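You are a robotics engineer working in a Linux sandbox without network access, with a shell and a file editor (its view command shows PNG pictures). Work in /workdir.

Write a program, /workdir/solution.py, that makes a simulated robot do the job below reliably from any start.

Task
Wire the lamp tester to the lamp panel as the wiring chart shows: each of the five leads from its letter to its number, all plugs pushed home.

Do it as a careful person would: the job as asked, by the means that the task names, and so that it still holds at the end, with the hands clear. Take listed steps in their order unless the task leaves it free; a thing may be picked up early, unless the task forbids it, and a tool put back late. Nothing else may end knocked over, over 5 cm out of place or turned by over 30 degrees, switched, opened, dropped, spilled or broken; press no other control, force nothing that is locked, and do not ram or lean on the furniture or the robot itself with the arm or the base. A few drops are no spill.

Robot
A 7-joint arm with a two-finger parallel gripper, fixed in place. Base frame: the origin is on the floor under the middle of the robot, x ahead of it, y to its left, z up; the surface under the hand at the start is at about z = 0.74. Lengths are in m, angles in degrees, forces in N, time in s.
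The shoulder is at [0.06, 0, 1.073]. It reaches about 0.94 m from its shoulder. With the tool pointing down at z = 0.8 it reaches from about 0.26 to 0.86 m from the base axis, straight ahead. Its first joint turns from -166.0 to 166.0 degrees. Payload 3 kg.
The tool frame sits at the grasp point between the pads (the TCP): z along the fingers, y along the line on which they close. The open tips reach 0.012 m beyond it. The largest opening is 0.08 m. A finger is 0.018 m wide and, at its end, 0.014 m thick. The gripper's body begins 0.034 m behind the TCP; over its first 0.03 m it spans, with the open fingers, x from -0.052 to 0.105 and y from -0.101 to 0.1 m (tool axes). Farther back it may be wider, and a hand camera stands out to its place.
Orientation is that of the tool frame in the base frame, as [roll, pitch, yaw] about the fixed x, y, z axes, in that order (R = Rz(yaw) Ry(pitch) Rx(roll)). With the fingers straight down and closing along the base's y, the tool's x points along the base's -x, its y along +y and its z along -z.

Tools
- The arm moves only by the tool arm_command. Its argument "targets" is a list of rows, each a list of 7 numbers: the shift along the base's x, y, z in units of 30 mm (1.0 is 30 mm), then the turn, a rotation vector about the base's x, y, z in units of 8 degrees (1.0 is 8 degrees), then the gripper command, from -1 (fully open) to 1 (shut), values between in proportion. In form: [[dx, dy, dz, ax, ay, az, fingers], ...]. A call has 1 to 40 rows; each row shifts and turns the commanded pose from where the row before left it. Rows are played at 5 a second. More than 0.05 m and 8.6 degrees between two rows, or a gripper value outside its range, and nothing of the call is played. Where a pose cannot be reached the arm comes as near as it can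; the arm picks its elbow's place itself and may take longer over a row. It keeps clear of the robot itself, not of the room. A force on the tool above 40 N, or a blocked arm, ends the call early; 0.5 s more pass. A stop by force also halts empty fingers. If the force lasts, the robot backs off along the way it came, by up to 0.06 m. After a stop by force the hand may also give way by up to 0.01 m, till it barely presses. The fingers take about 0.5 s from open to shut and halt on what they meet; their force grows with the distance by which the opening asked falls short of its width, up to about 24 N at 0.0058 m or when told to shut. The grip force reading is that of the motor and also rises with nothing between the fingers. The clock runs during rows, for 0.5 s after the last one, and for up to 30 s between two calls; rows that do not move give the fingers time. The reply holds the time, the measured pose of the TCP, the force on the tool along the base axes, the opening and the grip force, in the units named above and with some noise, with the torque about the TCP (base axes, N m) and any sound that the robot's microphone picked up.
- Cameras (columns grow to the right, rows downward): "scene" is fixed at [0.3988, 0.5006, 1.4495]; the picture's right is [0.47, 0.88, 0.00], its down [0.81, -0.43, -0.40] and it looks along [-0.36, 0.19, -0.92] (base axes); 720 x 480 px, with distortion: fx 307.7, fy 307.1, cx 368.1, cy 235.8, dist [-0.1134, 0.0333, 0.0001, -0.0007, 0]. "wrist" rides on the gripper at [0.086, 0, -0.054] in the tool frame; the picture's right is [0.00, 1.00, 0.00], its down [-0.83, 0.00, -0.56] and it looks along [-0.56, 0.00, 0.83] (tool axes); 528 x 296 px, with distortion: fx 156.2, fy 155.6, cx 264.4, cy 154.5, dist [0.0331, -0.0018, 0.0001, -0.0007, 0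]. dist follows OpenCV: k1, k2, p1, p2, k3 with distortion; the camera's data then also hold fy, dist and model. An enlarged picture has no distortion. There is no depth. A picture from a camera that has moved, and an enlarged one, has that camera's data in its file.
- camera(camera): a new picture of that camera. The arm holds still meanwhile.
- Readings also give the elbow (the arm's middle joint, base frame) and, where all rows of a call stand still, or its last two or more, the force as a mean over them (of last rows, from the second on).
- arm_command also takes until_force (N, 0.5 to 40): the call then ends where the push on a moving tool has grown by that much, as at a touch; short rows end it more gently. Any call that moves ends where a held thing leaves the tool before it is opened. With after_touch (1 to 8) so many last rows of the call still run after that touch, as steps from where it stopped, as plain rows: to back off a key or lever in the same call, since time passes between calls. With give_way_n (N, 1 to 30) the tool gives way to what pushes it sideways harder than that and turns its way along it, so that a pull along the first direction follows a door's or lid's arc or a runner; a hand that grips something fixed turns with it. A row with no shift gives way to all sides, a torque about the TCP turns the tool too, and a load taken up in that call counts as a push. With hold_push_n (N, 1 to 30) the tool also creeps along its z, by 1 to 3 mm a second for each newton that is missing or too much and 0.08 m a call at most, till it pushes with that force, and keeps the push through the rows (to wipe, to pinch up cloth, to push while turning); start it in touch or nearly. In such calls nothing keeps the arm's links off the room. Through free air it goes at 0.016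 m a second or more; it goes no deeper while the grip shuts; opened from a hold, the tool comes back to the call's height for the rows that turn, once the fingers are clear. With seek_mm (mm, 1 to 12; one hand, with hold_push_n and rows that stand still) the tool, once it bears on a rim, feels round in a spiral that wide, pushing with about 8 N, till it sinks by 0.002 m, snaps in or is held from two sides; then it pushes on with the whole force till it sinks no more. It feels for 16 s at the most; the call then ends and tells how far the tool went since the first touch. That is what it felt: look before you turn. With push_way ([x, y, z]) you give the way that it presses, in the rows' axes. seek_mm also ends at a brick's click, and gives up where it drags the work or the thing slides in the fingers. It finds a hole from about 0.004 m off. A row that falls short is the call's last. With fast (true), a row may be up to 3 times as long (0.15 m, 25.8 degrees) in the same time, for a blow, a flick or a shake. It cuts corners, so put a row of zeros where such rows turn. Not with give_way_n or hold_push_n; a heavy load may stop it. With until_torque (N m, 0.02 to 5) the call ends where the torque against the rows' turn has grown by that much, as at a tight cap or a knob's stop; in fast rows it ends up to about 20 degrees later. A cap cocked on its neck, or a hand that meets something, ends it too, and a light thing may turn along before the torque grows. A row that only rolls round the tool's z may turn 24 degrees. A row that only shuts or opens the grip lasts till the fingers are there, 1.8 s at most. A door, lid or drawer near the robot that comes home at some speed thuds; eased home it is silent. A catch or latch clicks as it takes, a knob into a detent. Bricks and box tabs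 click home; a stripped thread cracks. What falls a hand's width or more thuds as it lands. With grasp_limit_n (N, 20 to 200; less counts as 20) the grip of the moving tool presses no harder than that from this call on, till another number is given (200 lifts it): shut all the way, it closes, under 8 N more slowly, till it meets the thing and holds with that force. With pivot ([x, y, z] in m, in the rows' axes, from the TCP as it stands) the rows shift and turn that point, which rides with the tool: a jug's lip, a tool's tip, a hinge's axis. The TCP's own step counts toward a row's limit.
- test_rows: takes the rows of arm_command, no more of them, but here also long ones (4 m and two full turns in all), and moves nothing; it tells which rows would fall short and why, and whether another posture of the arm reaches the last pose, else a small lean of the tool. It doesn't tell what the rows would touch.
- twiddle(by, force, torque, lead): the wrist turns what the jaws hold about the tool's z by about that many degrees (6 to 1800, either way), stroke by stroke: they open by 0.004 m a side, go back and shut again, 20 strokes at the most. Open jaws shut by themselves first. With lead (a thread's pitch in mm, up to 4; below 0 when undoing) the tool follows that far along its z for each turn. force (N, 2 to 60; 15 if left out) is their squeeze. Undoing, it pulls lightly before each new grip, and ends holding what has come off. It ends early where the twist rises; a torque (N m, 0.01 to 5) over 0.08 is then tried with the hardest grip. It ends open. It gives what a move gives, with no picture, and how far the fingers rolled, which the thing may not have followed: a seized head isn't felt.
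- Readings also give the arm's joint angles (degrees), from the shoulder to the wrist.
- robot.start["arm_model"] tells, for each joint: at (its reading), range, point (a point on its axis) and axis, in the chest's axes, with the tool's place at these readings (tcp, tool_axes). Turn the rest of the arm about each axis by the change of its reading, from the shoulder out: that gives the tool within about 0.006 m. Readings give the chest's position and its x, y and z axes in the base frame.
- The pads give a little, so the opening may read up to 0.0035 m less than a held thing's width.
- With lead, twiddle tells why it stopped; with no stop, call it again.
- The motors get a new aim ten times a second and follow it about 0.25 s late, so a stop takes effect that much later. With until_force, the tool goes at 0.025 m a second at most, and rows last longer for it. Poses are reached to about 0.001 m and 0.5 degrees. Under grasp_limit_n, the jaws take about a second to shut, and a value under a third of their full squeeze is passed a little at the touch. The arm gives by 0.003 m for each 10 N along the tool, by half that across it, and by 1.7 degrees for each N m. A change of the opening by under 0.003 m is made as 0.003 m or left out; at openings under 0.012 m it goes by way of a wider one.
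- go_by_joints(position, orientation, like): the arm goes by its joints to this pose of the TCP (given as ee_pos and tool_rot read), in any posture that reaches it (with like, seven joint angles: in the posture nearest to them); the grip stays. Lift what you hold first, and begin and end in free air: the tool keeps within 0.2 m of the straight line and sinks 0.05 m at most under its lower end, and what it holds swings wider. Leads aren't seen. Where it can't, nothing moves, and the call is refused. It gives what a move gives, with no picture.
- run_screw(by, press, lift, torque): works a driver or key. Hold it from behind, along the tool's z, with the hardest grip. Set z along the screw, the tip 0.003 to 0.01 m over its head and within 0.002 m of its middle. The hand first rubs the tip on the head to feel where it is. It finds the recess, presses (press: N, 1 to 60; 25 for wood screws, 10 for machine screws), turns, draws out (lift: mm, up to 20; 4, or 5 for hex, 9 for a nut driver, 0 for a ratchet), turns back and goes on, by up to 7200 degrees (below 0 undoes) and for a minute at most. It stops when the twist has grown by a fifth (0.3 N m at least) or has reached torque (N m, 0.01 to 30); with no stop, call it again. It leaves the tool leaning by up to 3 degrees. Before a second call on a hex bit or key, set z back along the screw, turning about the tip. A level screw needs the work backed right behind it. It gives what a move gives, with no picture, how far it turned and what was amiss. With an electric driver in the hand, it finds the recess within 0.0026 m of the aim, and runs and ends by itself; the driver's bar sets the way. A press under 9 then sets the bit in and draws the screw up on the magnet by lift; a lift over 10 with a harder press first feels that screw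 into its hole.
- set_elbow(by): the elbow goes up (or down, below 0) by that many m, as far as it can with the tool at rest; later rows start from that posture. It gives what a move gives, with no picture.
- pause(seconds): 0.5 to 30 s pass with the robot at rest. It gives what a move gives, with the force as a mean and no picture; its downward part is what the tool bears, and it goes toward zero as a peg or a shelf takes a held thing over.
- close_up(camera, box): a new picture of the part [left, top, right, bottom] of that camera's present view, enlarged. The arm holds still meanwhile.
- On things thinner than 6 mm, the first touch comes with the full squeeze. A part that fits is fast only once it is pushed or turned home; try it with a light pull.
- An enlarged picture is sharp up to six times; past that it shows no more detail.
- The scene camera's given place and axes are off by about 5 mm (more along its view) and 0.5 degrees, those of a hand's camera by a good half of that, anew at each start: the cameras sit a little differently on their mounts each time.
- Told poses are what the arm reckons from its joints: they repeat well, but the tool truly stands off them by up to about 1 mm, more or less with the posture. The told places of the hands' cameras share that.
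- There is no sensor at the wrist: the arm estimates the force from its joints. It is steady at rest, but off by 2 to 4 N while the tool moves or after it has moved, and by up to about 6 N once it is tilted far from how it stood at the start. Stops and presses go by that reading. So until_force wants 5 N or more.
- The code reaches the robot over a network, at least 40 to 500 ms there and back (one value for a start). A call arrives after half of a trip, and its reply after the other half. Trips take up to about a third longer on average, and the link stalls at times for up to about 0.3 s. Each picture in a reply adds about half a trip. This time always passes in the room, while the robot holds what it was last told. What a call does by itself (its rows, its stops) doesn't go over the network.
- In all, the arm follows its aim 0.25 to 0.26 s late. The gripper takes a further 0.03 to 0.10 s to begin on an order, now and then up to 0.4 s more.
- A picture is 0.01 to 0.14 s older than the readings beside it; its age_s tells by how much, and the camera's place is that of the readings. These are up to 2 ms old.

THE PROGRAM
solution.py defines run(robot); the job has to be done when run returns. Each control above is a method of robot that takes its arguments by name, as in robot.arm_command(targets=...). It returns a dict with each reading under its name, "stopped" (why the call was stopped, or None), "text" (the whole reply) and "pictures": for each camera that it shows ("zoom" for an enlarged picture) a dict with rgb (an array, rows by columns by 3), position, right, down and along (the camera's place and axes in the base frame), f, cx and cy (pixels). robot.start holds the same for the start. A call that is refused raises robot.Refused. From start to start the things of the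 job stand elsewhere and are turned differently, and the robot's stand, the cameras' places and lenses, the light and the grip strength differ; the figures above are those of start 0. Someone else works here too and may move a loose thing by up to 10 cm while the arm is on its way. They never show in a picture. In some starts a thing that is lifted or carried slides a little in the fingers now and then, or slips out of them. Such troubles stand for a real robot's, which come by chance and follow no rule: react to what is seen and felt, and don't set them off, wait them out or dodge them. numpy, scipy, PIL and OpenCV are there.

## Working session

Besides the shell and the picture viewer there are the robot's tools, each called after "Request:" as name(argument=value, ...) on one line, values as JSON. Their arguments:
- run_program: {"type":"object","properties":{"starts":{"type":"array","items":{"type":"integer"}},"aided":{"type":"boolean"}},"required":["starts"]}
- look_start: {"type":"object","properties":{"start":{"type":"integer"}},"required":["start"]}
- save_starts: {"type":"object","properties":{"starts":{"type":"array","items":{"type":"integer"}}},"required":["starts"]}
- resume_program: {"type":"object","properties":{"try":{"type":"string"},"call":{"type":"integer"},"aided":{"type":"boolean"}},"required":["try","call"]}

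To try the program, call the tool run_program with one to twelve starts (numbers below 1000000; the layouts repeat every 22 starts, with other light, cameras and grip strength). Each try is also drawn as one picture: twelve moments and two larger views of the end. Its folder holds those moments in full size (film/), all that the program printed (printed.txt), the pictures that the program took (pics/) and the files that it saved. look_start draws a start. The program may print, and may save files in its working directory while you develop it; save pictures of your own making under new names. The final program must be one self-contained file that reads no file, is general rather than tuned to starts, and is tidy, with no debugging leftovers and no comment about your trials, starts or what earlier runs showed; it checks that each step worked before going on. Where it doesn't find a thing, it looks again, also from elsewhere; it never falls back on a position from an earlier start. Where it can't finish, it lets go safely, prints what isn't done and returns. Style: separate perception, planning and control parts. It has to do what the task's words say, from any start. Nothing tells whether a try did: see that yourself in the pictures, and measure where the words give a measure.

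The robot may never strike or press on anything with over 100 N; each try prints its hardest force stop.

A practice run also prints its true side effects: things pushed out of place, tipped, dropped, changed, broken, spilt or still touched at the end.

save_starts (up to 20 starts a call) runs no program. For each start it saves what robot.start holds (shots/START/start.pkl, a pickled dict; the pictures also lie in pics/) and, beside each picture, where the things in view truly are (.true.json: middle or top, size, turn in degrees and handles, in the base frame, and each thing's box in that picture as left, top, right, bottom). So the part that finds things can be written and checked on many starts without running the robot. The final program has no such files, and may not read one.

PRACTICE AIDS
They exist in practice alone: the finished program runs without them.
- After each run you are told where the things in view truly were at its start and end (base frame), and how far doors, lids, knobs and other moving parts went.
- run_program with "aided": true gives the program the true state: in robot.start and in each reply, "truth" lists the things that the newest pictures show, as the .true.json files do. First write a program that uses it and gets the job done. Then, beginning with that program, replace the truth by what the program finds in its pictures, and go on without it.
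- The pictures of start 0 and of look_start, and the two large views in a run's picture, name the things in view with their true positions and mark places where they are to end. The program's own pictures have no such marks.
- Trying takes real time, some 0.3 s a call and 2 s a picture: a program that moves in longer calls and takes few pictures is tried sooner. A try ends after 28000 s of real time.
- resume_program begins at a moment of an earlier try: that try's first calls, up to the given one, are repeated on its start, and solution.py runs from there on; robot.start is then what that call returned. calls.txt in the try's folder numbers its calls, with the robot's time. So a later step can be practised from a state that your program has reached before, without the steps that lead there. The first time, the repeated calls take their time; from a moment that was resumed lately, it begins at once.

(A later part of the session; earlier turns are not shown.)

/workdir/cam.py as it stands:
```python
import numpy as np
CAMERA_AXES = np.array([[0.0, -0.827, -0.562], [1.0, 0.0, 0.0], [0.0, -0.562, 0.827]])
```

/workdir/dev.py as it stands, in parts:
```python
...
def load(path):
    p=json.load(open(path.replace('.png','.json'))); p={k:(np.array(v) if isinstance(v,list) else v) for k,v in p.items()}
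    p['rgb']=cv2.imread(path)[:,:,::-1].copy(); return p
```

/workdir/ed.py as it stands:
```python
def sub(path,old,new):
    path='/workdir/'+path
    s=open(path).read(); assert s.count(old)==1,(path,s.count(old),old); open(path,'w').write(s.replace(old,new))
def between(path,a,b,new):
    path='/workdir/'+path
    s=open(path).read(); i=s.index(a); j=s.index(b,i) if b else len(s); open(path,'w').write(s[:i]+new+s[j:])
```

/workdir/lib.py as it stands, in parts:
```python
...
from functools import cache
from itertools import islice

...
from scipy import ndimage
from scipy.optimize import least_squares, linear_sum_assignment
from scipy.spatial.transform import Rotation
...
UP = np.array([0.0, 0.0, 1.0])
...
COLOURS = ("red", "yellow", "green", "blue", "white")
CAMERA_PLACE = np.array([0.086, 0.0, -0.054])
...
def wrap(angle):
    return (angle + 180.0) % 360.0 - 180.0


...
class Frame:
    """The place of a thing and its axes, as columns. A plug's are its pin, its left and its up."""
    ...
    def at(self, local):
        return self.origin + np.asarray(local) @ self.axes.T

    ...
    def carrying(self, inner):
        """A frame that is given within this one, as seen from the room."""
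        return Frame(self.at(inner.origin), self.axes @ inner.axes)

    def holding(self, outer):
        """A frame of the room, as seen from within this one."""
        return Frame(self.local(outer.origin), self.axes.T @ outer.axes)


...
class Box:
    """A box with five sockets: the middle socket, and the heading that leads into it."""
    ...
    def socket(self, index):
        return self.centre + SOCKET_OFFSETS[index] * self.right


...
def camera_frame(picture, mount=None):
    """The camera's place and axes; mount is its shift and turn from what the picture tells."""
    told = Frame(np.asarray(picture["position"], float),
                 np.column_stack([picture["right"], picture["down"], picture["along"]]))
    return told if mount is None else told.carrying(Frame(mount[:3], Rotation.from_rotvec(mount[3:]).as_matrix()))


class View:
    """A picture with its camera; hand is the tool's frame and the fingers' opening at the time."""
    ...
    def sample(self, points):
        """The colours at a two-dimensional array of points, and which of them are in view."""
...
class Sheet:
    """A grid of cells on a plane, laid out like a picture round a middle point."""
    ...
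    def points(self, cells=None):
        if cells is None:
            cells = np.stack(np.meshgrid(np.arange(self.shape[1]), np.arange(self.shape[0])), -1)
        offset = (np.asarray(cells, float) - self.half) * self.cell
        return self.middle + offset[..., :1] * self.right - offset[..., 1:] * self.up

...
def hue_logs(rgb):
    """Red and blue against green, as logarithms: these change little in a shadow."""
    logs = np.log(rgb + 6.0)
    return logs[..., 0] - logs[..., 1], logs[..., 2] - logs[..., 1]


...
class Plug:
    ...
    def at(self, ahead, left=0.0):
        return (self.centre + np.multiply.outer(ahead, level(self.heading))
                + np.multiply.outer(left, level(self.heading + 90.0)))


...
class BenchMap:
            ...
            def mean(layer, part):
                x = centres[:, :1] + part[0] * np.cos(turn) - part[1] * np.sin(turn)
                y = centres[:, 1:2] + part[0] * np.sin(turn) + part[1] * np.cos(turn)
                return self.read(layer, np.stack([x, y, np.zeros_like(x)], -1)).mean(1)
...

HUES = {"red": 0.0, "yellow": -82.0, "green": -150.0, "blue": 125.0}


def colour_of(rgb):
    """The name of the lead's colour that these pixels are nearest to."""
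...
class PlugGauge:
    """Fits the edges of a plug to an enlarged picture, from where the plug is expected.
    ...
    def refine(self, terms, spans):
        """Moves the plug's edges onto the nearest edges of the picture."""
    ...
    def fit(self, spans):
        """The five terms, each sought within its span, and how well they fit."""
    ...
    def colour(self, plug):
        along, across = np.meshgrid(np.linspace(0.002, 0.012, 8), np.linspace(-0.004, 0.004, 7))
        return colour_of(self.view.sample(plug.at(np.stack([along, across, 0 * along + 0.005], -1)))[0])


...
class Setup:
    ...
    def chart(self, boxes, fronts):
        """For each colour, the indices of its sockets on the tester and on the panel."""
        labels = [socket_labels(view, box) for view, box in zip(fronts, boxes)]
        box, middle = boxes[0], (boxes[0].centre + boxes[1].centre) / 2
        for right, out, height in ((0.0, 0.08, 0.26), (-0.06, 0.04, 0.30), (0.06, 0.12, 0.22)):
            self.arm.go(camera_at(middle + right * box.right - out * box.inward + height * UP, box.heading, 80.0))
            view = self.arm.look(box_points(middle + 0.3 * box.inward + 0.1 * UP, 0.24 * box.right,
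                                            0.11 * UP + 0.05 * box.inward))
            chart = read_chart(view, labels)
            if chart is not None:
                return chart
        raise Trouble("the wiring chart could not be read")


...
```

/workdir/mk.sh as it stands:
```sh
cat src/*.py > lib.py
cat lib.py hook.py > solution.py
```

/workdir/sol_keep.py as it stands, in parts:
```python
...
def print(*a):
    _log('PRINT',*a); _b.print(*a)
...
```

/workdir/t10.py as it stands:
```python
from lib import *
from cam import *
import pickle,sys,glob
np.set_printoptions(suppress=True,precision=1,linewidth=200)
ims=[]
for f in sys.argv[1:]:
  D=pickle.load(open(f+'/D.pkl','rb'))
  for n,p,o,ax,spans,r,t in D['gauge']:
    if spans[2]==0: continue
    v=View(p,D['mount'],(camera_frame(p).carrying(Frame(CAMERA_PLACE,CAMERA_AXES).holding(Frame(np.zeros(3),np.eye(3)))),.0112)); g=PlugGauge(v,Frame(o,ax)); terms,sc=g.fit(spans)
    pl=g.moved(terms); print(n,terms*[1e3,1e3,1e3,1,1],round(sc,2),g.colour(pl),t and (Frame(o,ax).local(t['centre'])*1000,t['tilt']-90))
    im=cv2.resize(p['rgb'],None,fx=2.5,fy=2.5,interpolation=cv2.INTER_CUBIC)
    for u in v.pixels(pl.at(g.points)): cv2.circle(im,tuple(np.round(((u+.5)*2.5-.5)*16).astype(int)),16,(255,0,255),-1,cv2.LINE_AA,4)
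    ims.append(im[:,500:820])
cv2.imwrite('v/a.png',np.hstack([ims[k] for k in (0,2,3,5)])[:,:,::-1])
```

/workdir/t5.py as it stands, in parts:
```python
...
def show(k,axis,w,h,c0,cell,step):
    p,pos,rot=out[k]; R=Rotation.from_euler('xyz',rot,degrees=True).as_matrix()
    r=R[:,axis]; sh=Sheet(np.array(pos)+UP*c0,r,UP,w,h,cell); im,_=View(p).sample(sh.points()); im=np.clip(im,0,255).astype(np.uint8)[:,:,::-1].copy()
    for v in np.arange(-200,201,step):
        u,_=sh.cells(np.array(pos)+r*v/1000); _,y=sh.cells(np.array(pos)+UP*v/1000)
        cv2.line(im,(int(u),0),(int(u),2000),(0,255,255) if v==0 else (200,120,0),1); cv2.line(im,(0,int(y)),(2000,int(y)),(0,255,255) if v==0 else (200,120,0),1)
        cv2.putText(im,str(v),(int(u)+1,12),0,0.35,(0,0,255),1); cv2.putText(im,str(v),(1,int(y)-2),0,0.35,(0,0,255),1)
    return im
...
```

View /workdir/v/a.png

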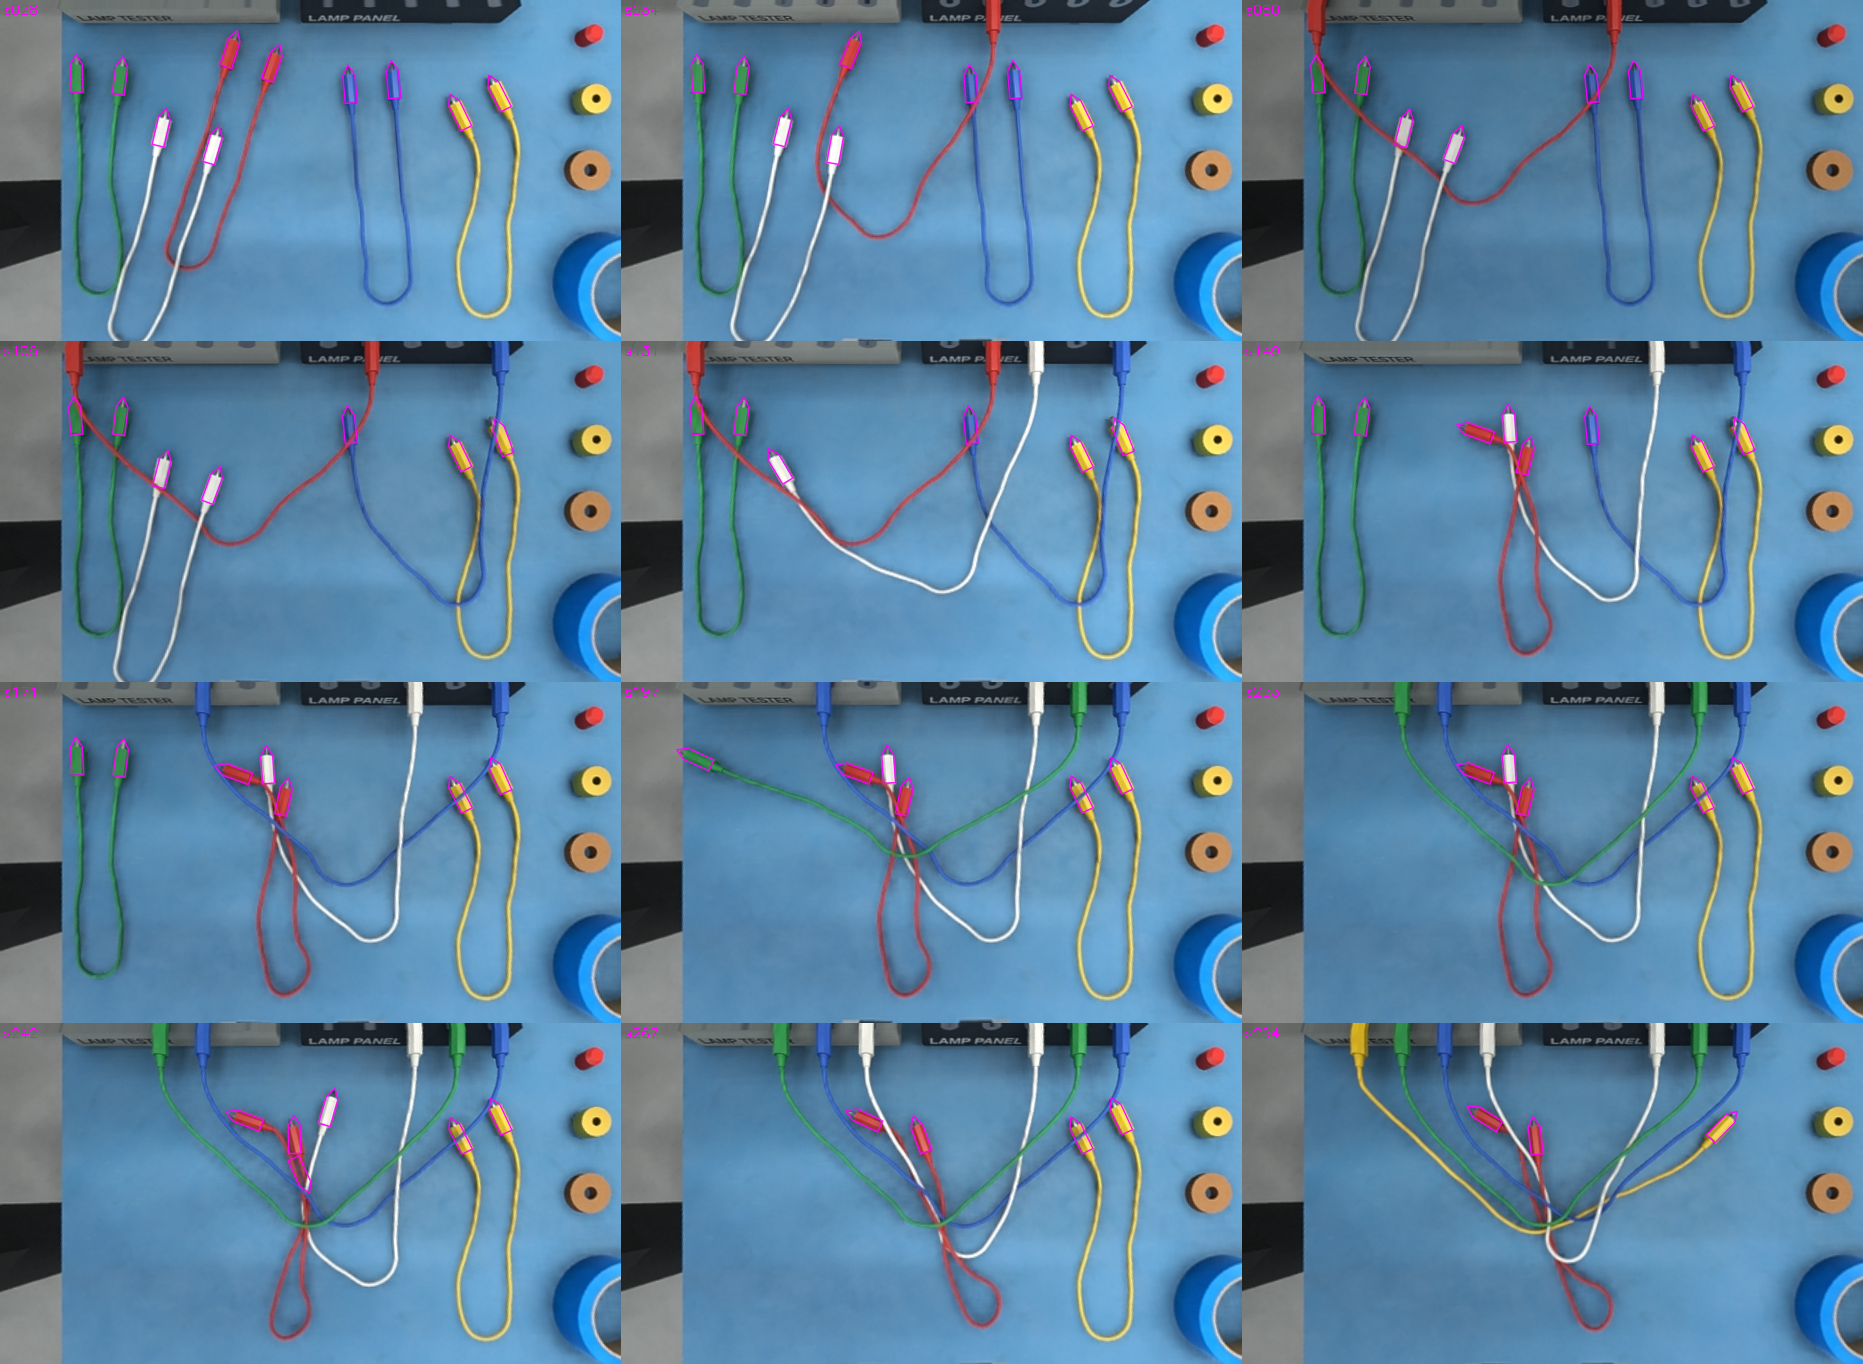

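View /workdir/runs/011_start0/film.png

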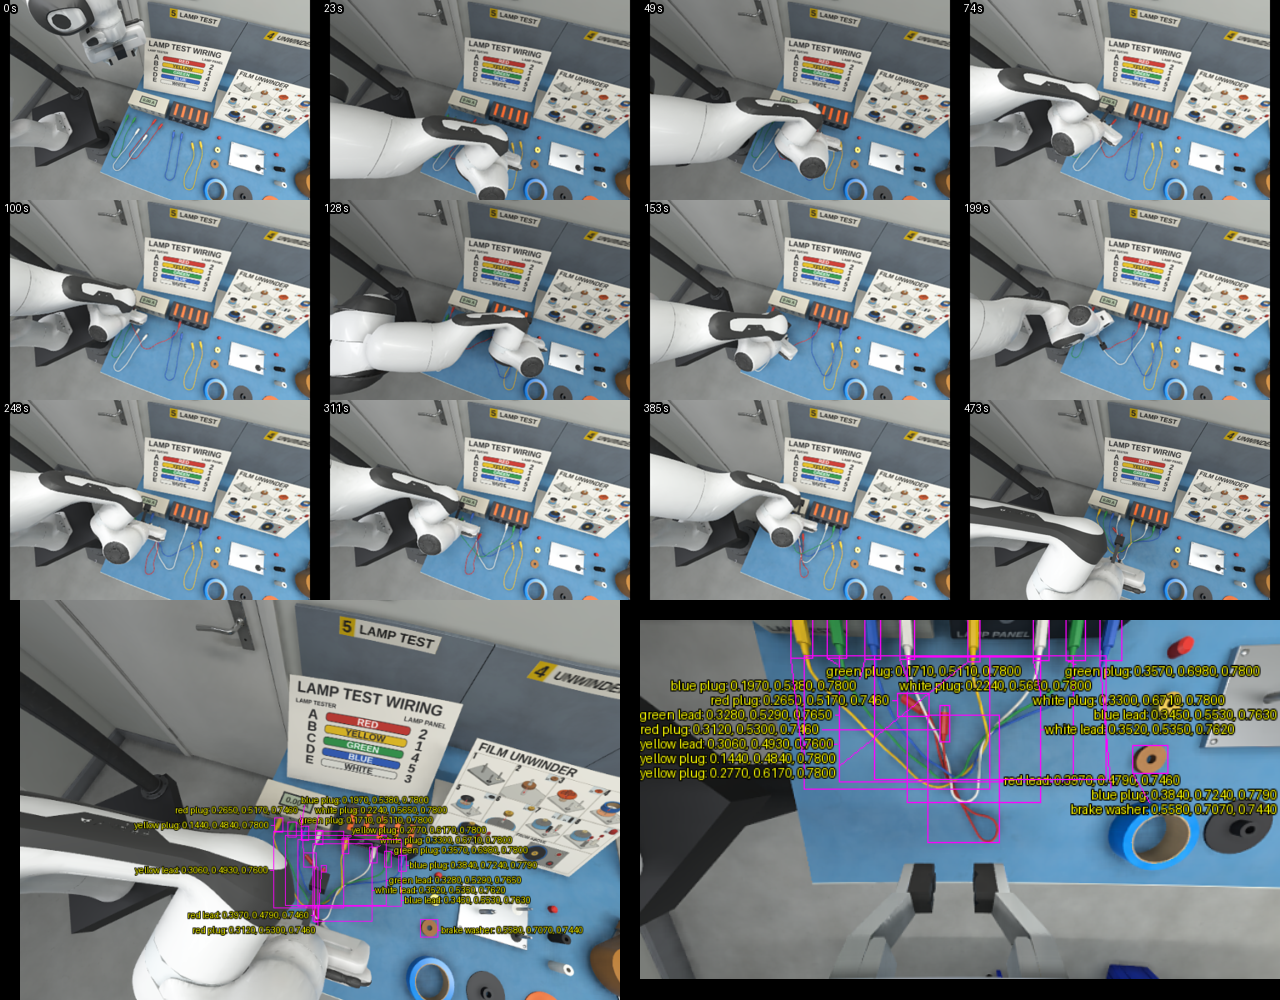

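```bash
cd /workdir; cat > t12.py <<'E'
from lib import *
import pickle
D=pickle.load(open('runs/011_start0/D.pkl','rb'))
ims=[p['rgb'] for k,p in D['misc']]
cv2.imwrite('v/a.png',cv2.resize(np.vstack(ims),None,fx=1.4,fy=1.4,interpolation=cv2.INTER_CUBIC)[:,:,::-1])
print([i.shape for i in ims])
E
python t12.py; python - <<'E'
import json
t=json.load(open('/workdir/shots/0/pics/000_scene.true.json'))
t=t if isinstance(t,list) else t.get('things',t)
for x in t:
    if 'chart' in x['name'] or x['name']=='red plug': print(x)
E
python -c "
import PIL; print(PIL.__version__)
from PIL import ImageFont; print(ImageFont.load_default(20))
import cv2; print(cv2.__version__)"
```

```text
[(296, 528, 3), (296, 528, 3), (296, 528, 3)]
{'name': 'red plug', 'centre': [0.222, 0.534, 0.746], 'size': [0.012, 0.012, 0.048], 'yaw': -153.0, 'tilt': 90, 'foot_top_z': [0.74, 0.752], 'box': [339, 284, 353, 301]}
{'name': 'red plug', 'centre': [0.261, 0.554, 0.746], 'size': [0.012, 0.012, 0.048], 'yaw': -154.0, 'tilt': 90, 'foot_top_z': [0.74, 0.752], 'box': [355, 294, 368, 312]}
{'name': 'wiring chart', 'centre': [0.065, 0.788, 0.873], 'size': [0.42, 0.193, 0.265], 'yaw': 50.0, 'tilt': 0, 'foot_top_z': [0.74, 1.005], 'box': [320, 90, 534, 246]}
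12.3.0
<PIL.ImageFont.FreeTypeFont object at 0x7f58b919dd30>
4.12.0
```

View /workdir/v/a.png

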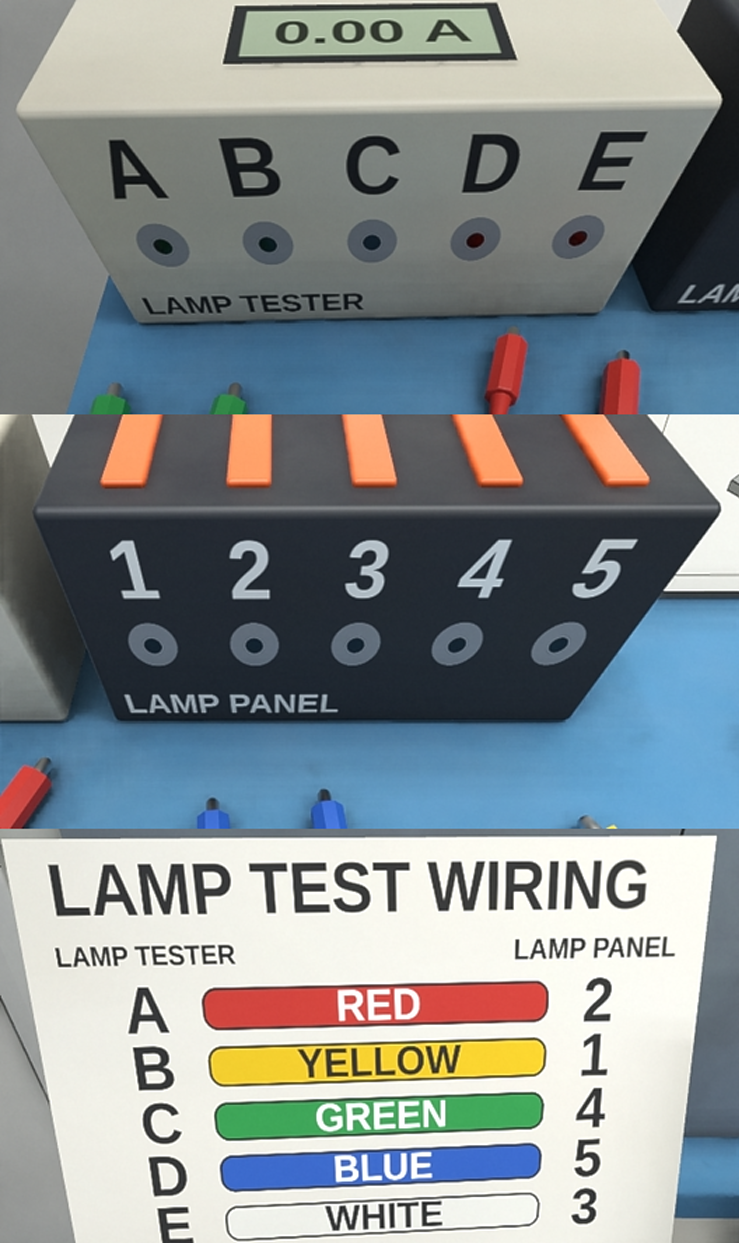

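```bash
cd /workdir; cat > src/30_chart.py <<'E'
# ---- the wiring chart -----------------------------------------------------------------

HUES = {"red": 0.0, "yellow": -82.0, "green": -150.0, "blue": 125.0}


def blobs(mask):
    """The pixels (column, row) of each connected part of a mask, largest first."""
    labels, _ = ndimage.label(mask, np.ones((3, 3)))
    parts = [np.column_stack(indices[::-1]) for indices in ndimage.value_indices(labels, ignore_value=0).values()]
    return sorted(parts, key=len, reverse=True)


def glyph(rgb):
    """The shape of the one sign in a square-on picture, at a standard size; None if there is none."""
    grey = rgb.mean(-1)
    ink = np.abs(grey - np.median(grey))
    middle = np.array(ink.shape[::-1]) / 2
    for part in blobs(ink > max(0.45 * np.percentile(ink, 98), 10.0))[:3]:
        low, high = part.min(0), part.max(0) + 1
        if (np.abs((low + high) / 2 - middle) < 0.6 * middle).all():
            shape = cv2.resize(ink[low[1]:high[1], low[0]:high[0]], (16, 20), interpolation=cv2.INTER_AREA)
            shape = cv2.GaussianBlur(shape, (0, 0), 0.8).ravel()
            return (shape - shape.mean()) / (shape.std() * np.sqrt(shape.size) + 1e-9)
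    return None


def socket_labels(view, box):
    """The signs above the box's sockets."""
    sheets = [Sheet(box.socket(index) + 0.027 * UP, box.right, UP, 0.034, 0.028, 0.0004) for index in range(5)]
    return [glyph(view.sample(sheet.points())[0]) for sheet in sheets]


def chart_bars(rgb):
    """The left and right end of each of the chart's four coloured bars; None if they do not show."""
    red, blue = hue_logs(rgb)
    options = []
    for hue in HUES.values():
        tinted = (np.hypot(red, blue) > 0.45) & (np.abs(wrap(np.degrees(np.arctan2(blue, red)) - hue)) < 30.0)
        bars = []
        for part in blobs(ndimage.binary_closing(tinted, np.ones((1, 7))))[:6]:
            corners = cv2.boxPoints(cv2.minAreaRect(part.astype(np.int32)))
            corners = corners[np.argsort(corners[:, 0])]
            ends = np.array([corners[:2].mean(0), corners[2:].mean(0)])
            if ends[1, 0] - ends[0, 0] > max(40.0, 4.0 * abs(corners[0, 1] - corners[1, 1])):
                bars.append(ends)
        options.append(bars)

    def ragged(bars):
        ends = np.array(bars)
        return ends[..., 0].std(0).sum() / (ends[:, 1, 0] - ends[:, 0, 0]).mean()
    bars = min(product(*options), key=ragged, default=None)
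    return dict(zip(HUES, bars)) if bars is not None and ragged(bars) < 0.15 else None


def read_chart(view, labels):
    """For each colour, the indices of its sockets on the two boxes; None if that is unclear.

    The signs at the ends of the coloured bars are matched with the boxes' labels. The white
    lead, whose bar hardly shows on the paper, gets the sockets that are left.
    """
    bars = chart_bars(view.rgb)
    if bars is None:
        return None
    rows = sorted(bars.values(), key=lambda ends: ends[:, 1].mean())
    steps = np.diff([ends[:, 1].mean() for ends in rows])
    spaces = 4 if steps.max() > 1.5 * steps.min() else 3
    straight = np.float32([[0, 0], [400, 0], [0, 64 * spaces], [400, 64 * spaces]]) + np.float32([150, 64])
    warp = cv2.getPerspectiveTransform(np.vstack([rows[0], rows[-1]]), straight)
    page = cv2.warpPerspective(view.rgb, warp, (700, 400), borderMode=cv2.BORDER_REPLICATE)
    lines = [int(cv2.perspectiveTransform(ends[None], warp)[0, :, 1].mean()) for ends in bars.values()]
    sockets = []
    for signs, left in zip(labels, (25, 565)):
        read = [glyph(page[line - 34:line + 34, left:left + 110]) for line in lines]
        if any(sign is None for sign in read + signs):
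            return None
        likeness = np.array(read) @ np.array(signs).T
        found = likeness.argmax(1).tolist()
        if len(set(found)) < 4 or likeness.max(1).min() < 0.6:
            return None
        sockets.append(found + list(set(range(5)) - set(found)))
    return dict(zip(COLOURS, zip(*sockets)))


E
python - <<'E'
from ed import *
sub('src/45_plugs.py','''HUES = {"red": 0.0, "yellow": -82.0, "green": -150.0, "blue": 125.0}


''','')
sub('src/00_head.py','from itertools import islice','from itertools import islice, permutations, product')
sub('src/00_head.py','least_squares, linear_sum_assignment','least_squares')
sub('src/70_work.py','''middle + 0.3 * box.inward + 0.1 * UP, 0.24 * box.right,
                                            0.11 * UP + 0.05 * box.inward))''','''middle + 0.26 * box.inward + 0.08 * UP, 0.26 * box.right,
                                            0.13 * UP + 0.07 * box.inward))''')
E
sh mk.sh; cat > t12.py <<'E'
from lib import *
import lib,pickle,sys
np.set_printoptions(suppress=True,precision=2,linewidth=200)
for f in sys.argv[1:]:
    D=pickle.load(open(f+'/D.pkl','rb'))
    fr=[p for k,p in D['misc'] if k=='front']; ch=[p for k,p in D['misc'] if k=='chart']
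    L=[socket_labels(View(p,D['mount']),Box(*b)) for p,b in zip(fr,D['boxes'])]
    G=[]; g0=lib.glyph
    def g(r): x=g0(r); G.append(x); return x
    lib.glyph=g
    for p in ch:
        G.clear(); r=read_chart(View(p),L)
        out=''
        for k in (0,1):
            if len(G)>=4*k+4 and all(x is not None for x in G[4*k:4*k+4]):
                M=np.sort(np.array(G[4*k:4*k+4])@np.array(L[k]).T,1); out+=f" min {M[:,-1].min():.2f} margin {(M[:,-1]-M[:,-2]).min():.2f}"
        print(f,r==dict(red=(0, 1), yellow=(1, 0), green=(2, 3), blue=(3, 4), white=(4, 2)) or r,out)
    lib.glyph=g0
E
python t12.py runs/011_start0; cat > t13.py <<'E'
from lib import *
import pickle,json
D=pickle.load(open('runs/011_start0/D.pkl','rb'))
fr=[p for k,p in D['misc'] if k=='front']
L=[socket_labels(View(p,D['mount']),Box(*b)) for p,b in zip(fr,D['boxes'])]
for i in range(22):
    S=pickle.load(open(f'shots/{i}/start.pkl','rb'))
    t=json.load(open(f'shots/{i}/pics/000_scene.true.json')); t=t if isinstance(t,list) else t['things']
    c=[x for x in t if 'chart' in x['name']]
    o=[]
    for k,p in S['pictures'].items():
        r=read_chart(View(p),L); o.append(r and (r==dict(red=(0, 1), yellow=(1, 0), green=(2, 3), blue=(3, 4), white=(4, 2)) or r))
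    print(i,o,c and (c[0]['centre'],c[0]['yaw']))
E
python t13.py
```

```text
runs/011_start0 True  min 1.00 margin 0.30 min 0.98 margin 0.40
0 [True, None] ([0.065, 0.788, 0.873], 50.0)
1 [None, None] []
2 [None, None] []
3 [None, None] []
4 [None, None] []
5 [None, None] []
6 [None, None] []
7 [None, None] []
8 [None, None] []
9 [None, None] ([0.029, 0.743, 0.873], 46.0)
10 [None, None] []
11 [None, None] []
12 [None, None] ([0.063, 0.776, 0.873], 47.0)
13 [None, None] []
14 [None, None] ([0.084, 0.841, 0.873], 37.0)
15 [None, None] []
16 [None, None] []
17 [None, None] []
18 [None, None] ([-0.042, 0.82, 0.873], 40.0)
19 [None, None] []
20 [None, None] []
21 [None, None] []
```

```bash
cd /workdir; python - <<'E'
from ed import *
between('src/45_plugs.py','        fits = []\n','    def colour(self, plug)','''        fits = []
        while len(trials) and len(fits) < 7:
            fits.append(self.refine(trials[0], spans))
            trials = trials[(np.abs(trials - trials[0]) > self.GRAIN * [1.1, 9.0, 1.1, 1.1, 9.0]).any(1)]
        return max(fits, key=lambda fit: fit[1] - 0.01 * ((fit[0] / spans) ** 2).sum())

''')
E
cat ed.py; sh mk.sh; cat > t11.py <<'E'
from lib import *
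from cam import *
import pickle,sys,time
np.set_printoptions(suppress=True,precision=1,linewidth=200)
D=pickle.load(open(sys.argv[1]+'/D.pkl','rb')); ims=[]
for n,p,o,ax,spans,r,t in D['gauge']:
    if spans[2]>0: continue
    v=View(p,D['mount'],(camera_frame(p).carrying(Frame(CAMERA_PLACE,CAMERA_AXES).holding(Frame(np.zeros(3),np.eye(3)))),.02))
    out=[]
    for sh in (0.001,0.005):
        t0=time.time()
        g=PlugGauge(v,Frame(Frame(o,ax).at([sh,0,0]),ax)); terms,sc=g.fit((0.004,0.002,0.004,3,2)); terms[0]+=sh-.004
        out+=[terms*[1e3,1e3,1e3,1,1],round(sc,2)]
    print(n,*out,round(time.time()-t0,1))
E
python t11.py runs/011_start0; python t10.py runs/011_start0
```

```text
def sub(path,old,new):
    path='/workdir/'+path
    s=open(path).read(); assert s.count(old)==1,(path,s.count(old),old); open(path,'w').write(s.replace(old,new))
def between(path,a,b,new):
    path='/workdir/'+path
    s=open(path).read(); i=s.index(a); j=s.index(b,i) if b else len(s); open(path,'w').write(s[:i]+new+s[j:])
51 [ 0.1 -0.4  0.3  0.1  0.5] 0.63 [ 0.1 -0.4  0.2  1.2  0.5] 0.62 0.2
77 [-0.  -0.  -0.2 -0.3  0.2] 0.62 [-0.   0.  -0.2  0.   0.2] 0.62 0.2
102 [-0.1 -0.3 -0.3 -2.5  0.7] 0.53 [-0.1 -0.3 -0.3 -2.8  0.7] 0.53 0.1
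128 [-0.  -0.1  0.7 -0.5  0.4] 0.46 [ 0.  -0.1  0.5  0.4  0.4] 0.46 0.1
168 [-0.2 -0.3 -0.  -1.4  0.3] 0.51 [-0.1 -0.3 -0.3 -0.5  0.2] 0.51 0.2
194 [-0.2 -0.3 -1.   0.2  0.6] 0.6 [-0.2 -0.3 -1.   0.1  0.6] 0.6 0.1
220 [-0.3 -0.5 -0.6 -1.3  0.7] 0.6 [-0.2 -0.5 -0.7 -0.4  0.7] 0.59 0.1
264 [-0.3 -0.6  0.5 -1.5  0.4] 0.43 [-0.3 -0.6  0.6 -2.1  0.4] 0.44 0.1
291 [ 0.2 -0.3 -0.4  0.2  0.2] 0.61 [ 0.2 -0.3 -0.5  0.6  0.3] 0.61 0.2
317 [ 0.3 -0.1 -0.6  0.8  0.8] 0.63 [ 0.3 -0.1 -0.6  0.8  0.8] 0.63 0.1
41 [ 0.5 -0.1 -1.4 -1.3  0.8] 0.61 red (array([0.2, 0.1, 0.1]), -2)
67 [-0.  -0.1 -2.5 -1.  -0.2] 0.63 red (array([-0.3, -0.1, -0.3]), 0)
92 [ 0.8 -0.1 -1.8  0.5  0.5] 0.49 blue (array([ 0.8,  0.1, -0.7]), 0)
118 [ 0.4 -0.1 -1.3  0.5  0.4] 0.46 white (array([ 1.1,  0.2, -0.2]), 0)
161 [ 0.1 -0.1 -2.   0.3  0.2] 0.51 blue (array([ 0.3, -0.2, -0.5]), 0)
184 [ 0.3 -0.2 -1.8  0.4 -0.6] 0.57 green (array([ 0.5, -0.1,  0. ]), 0)
210 [ 2.8  0.1 -1.3  2.1  1.2] 0.57 green (array([2.8, 0. , 0.3]), 2)
255 [ 0.3 -0.1 -1.  -2.2 -0.1] 0.47 white (array([0.4, 0.5, 0.6]), -3)
281 [ 1.1 -0.3 -1.4 -0.2 -0.7] 0.61 yellow (array([ 1.7,  0.2, -0.4]), -1)
308 [ 0.1  0.1 -1.3  1.4  1. ] 0.6 yellow (array([ 0.6,  0.2, -0.5]), 1)
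```

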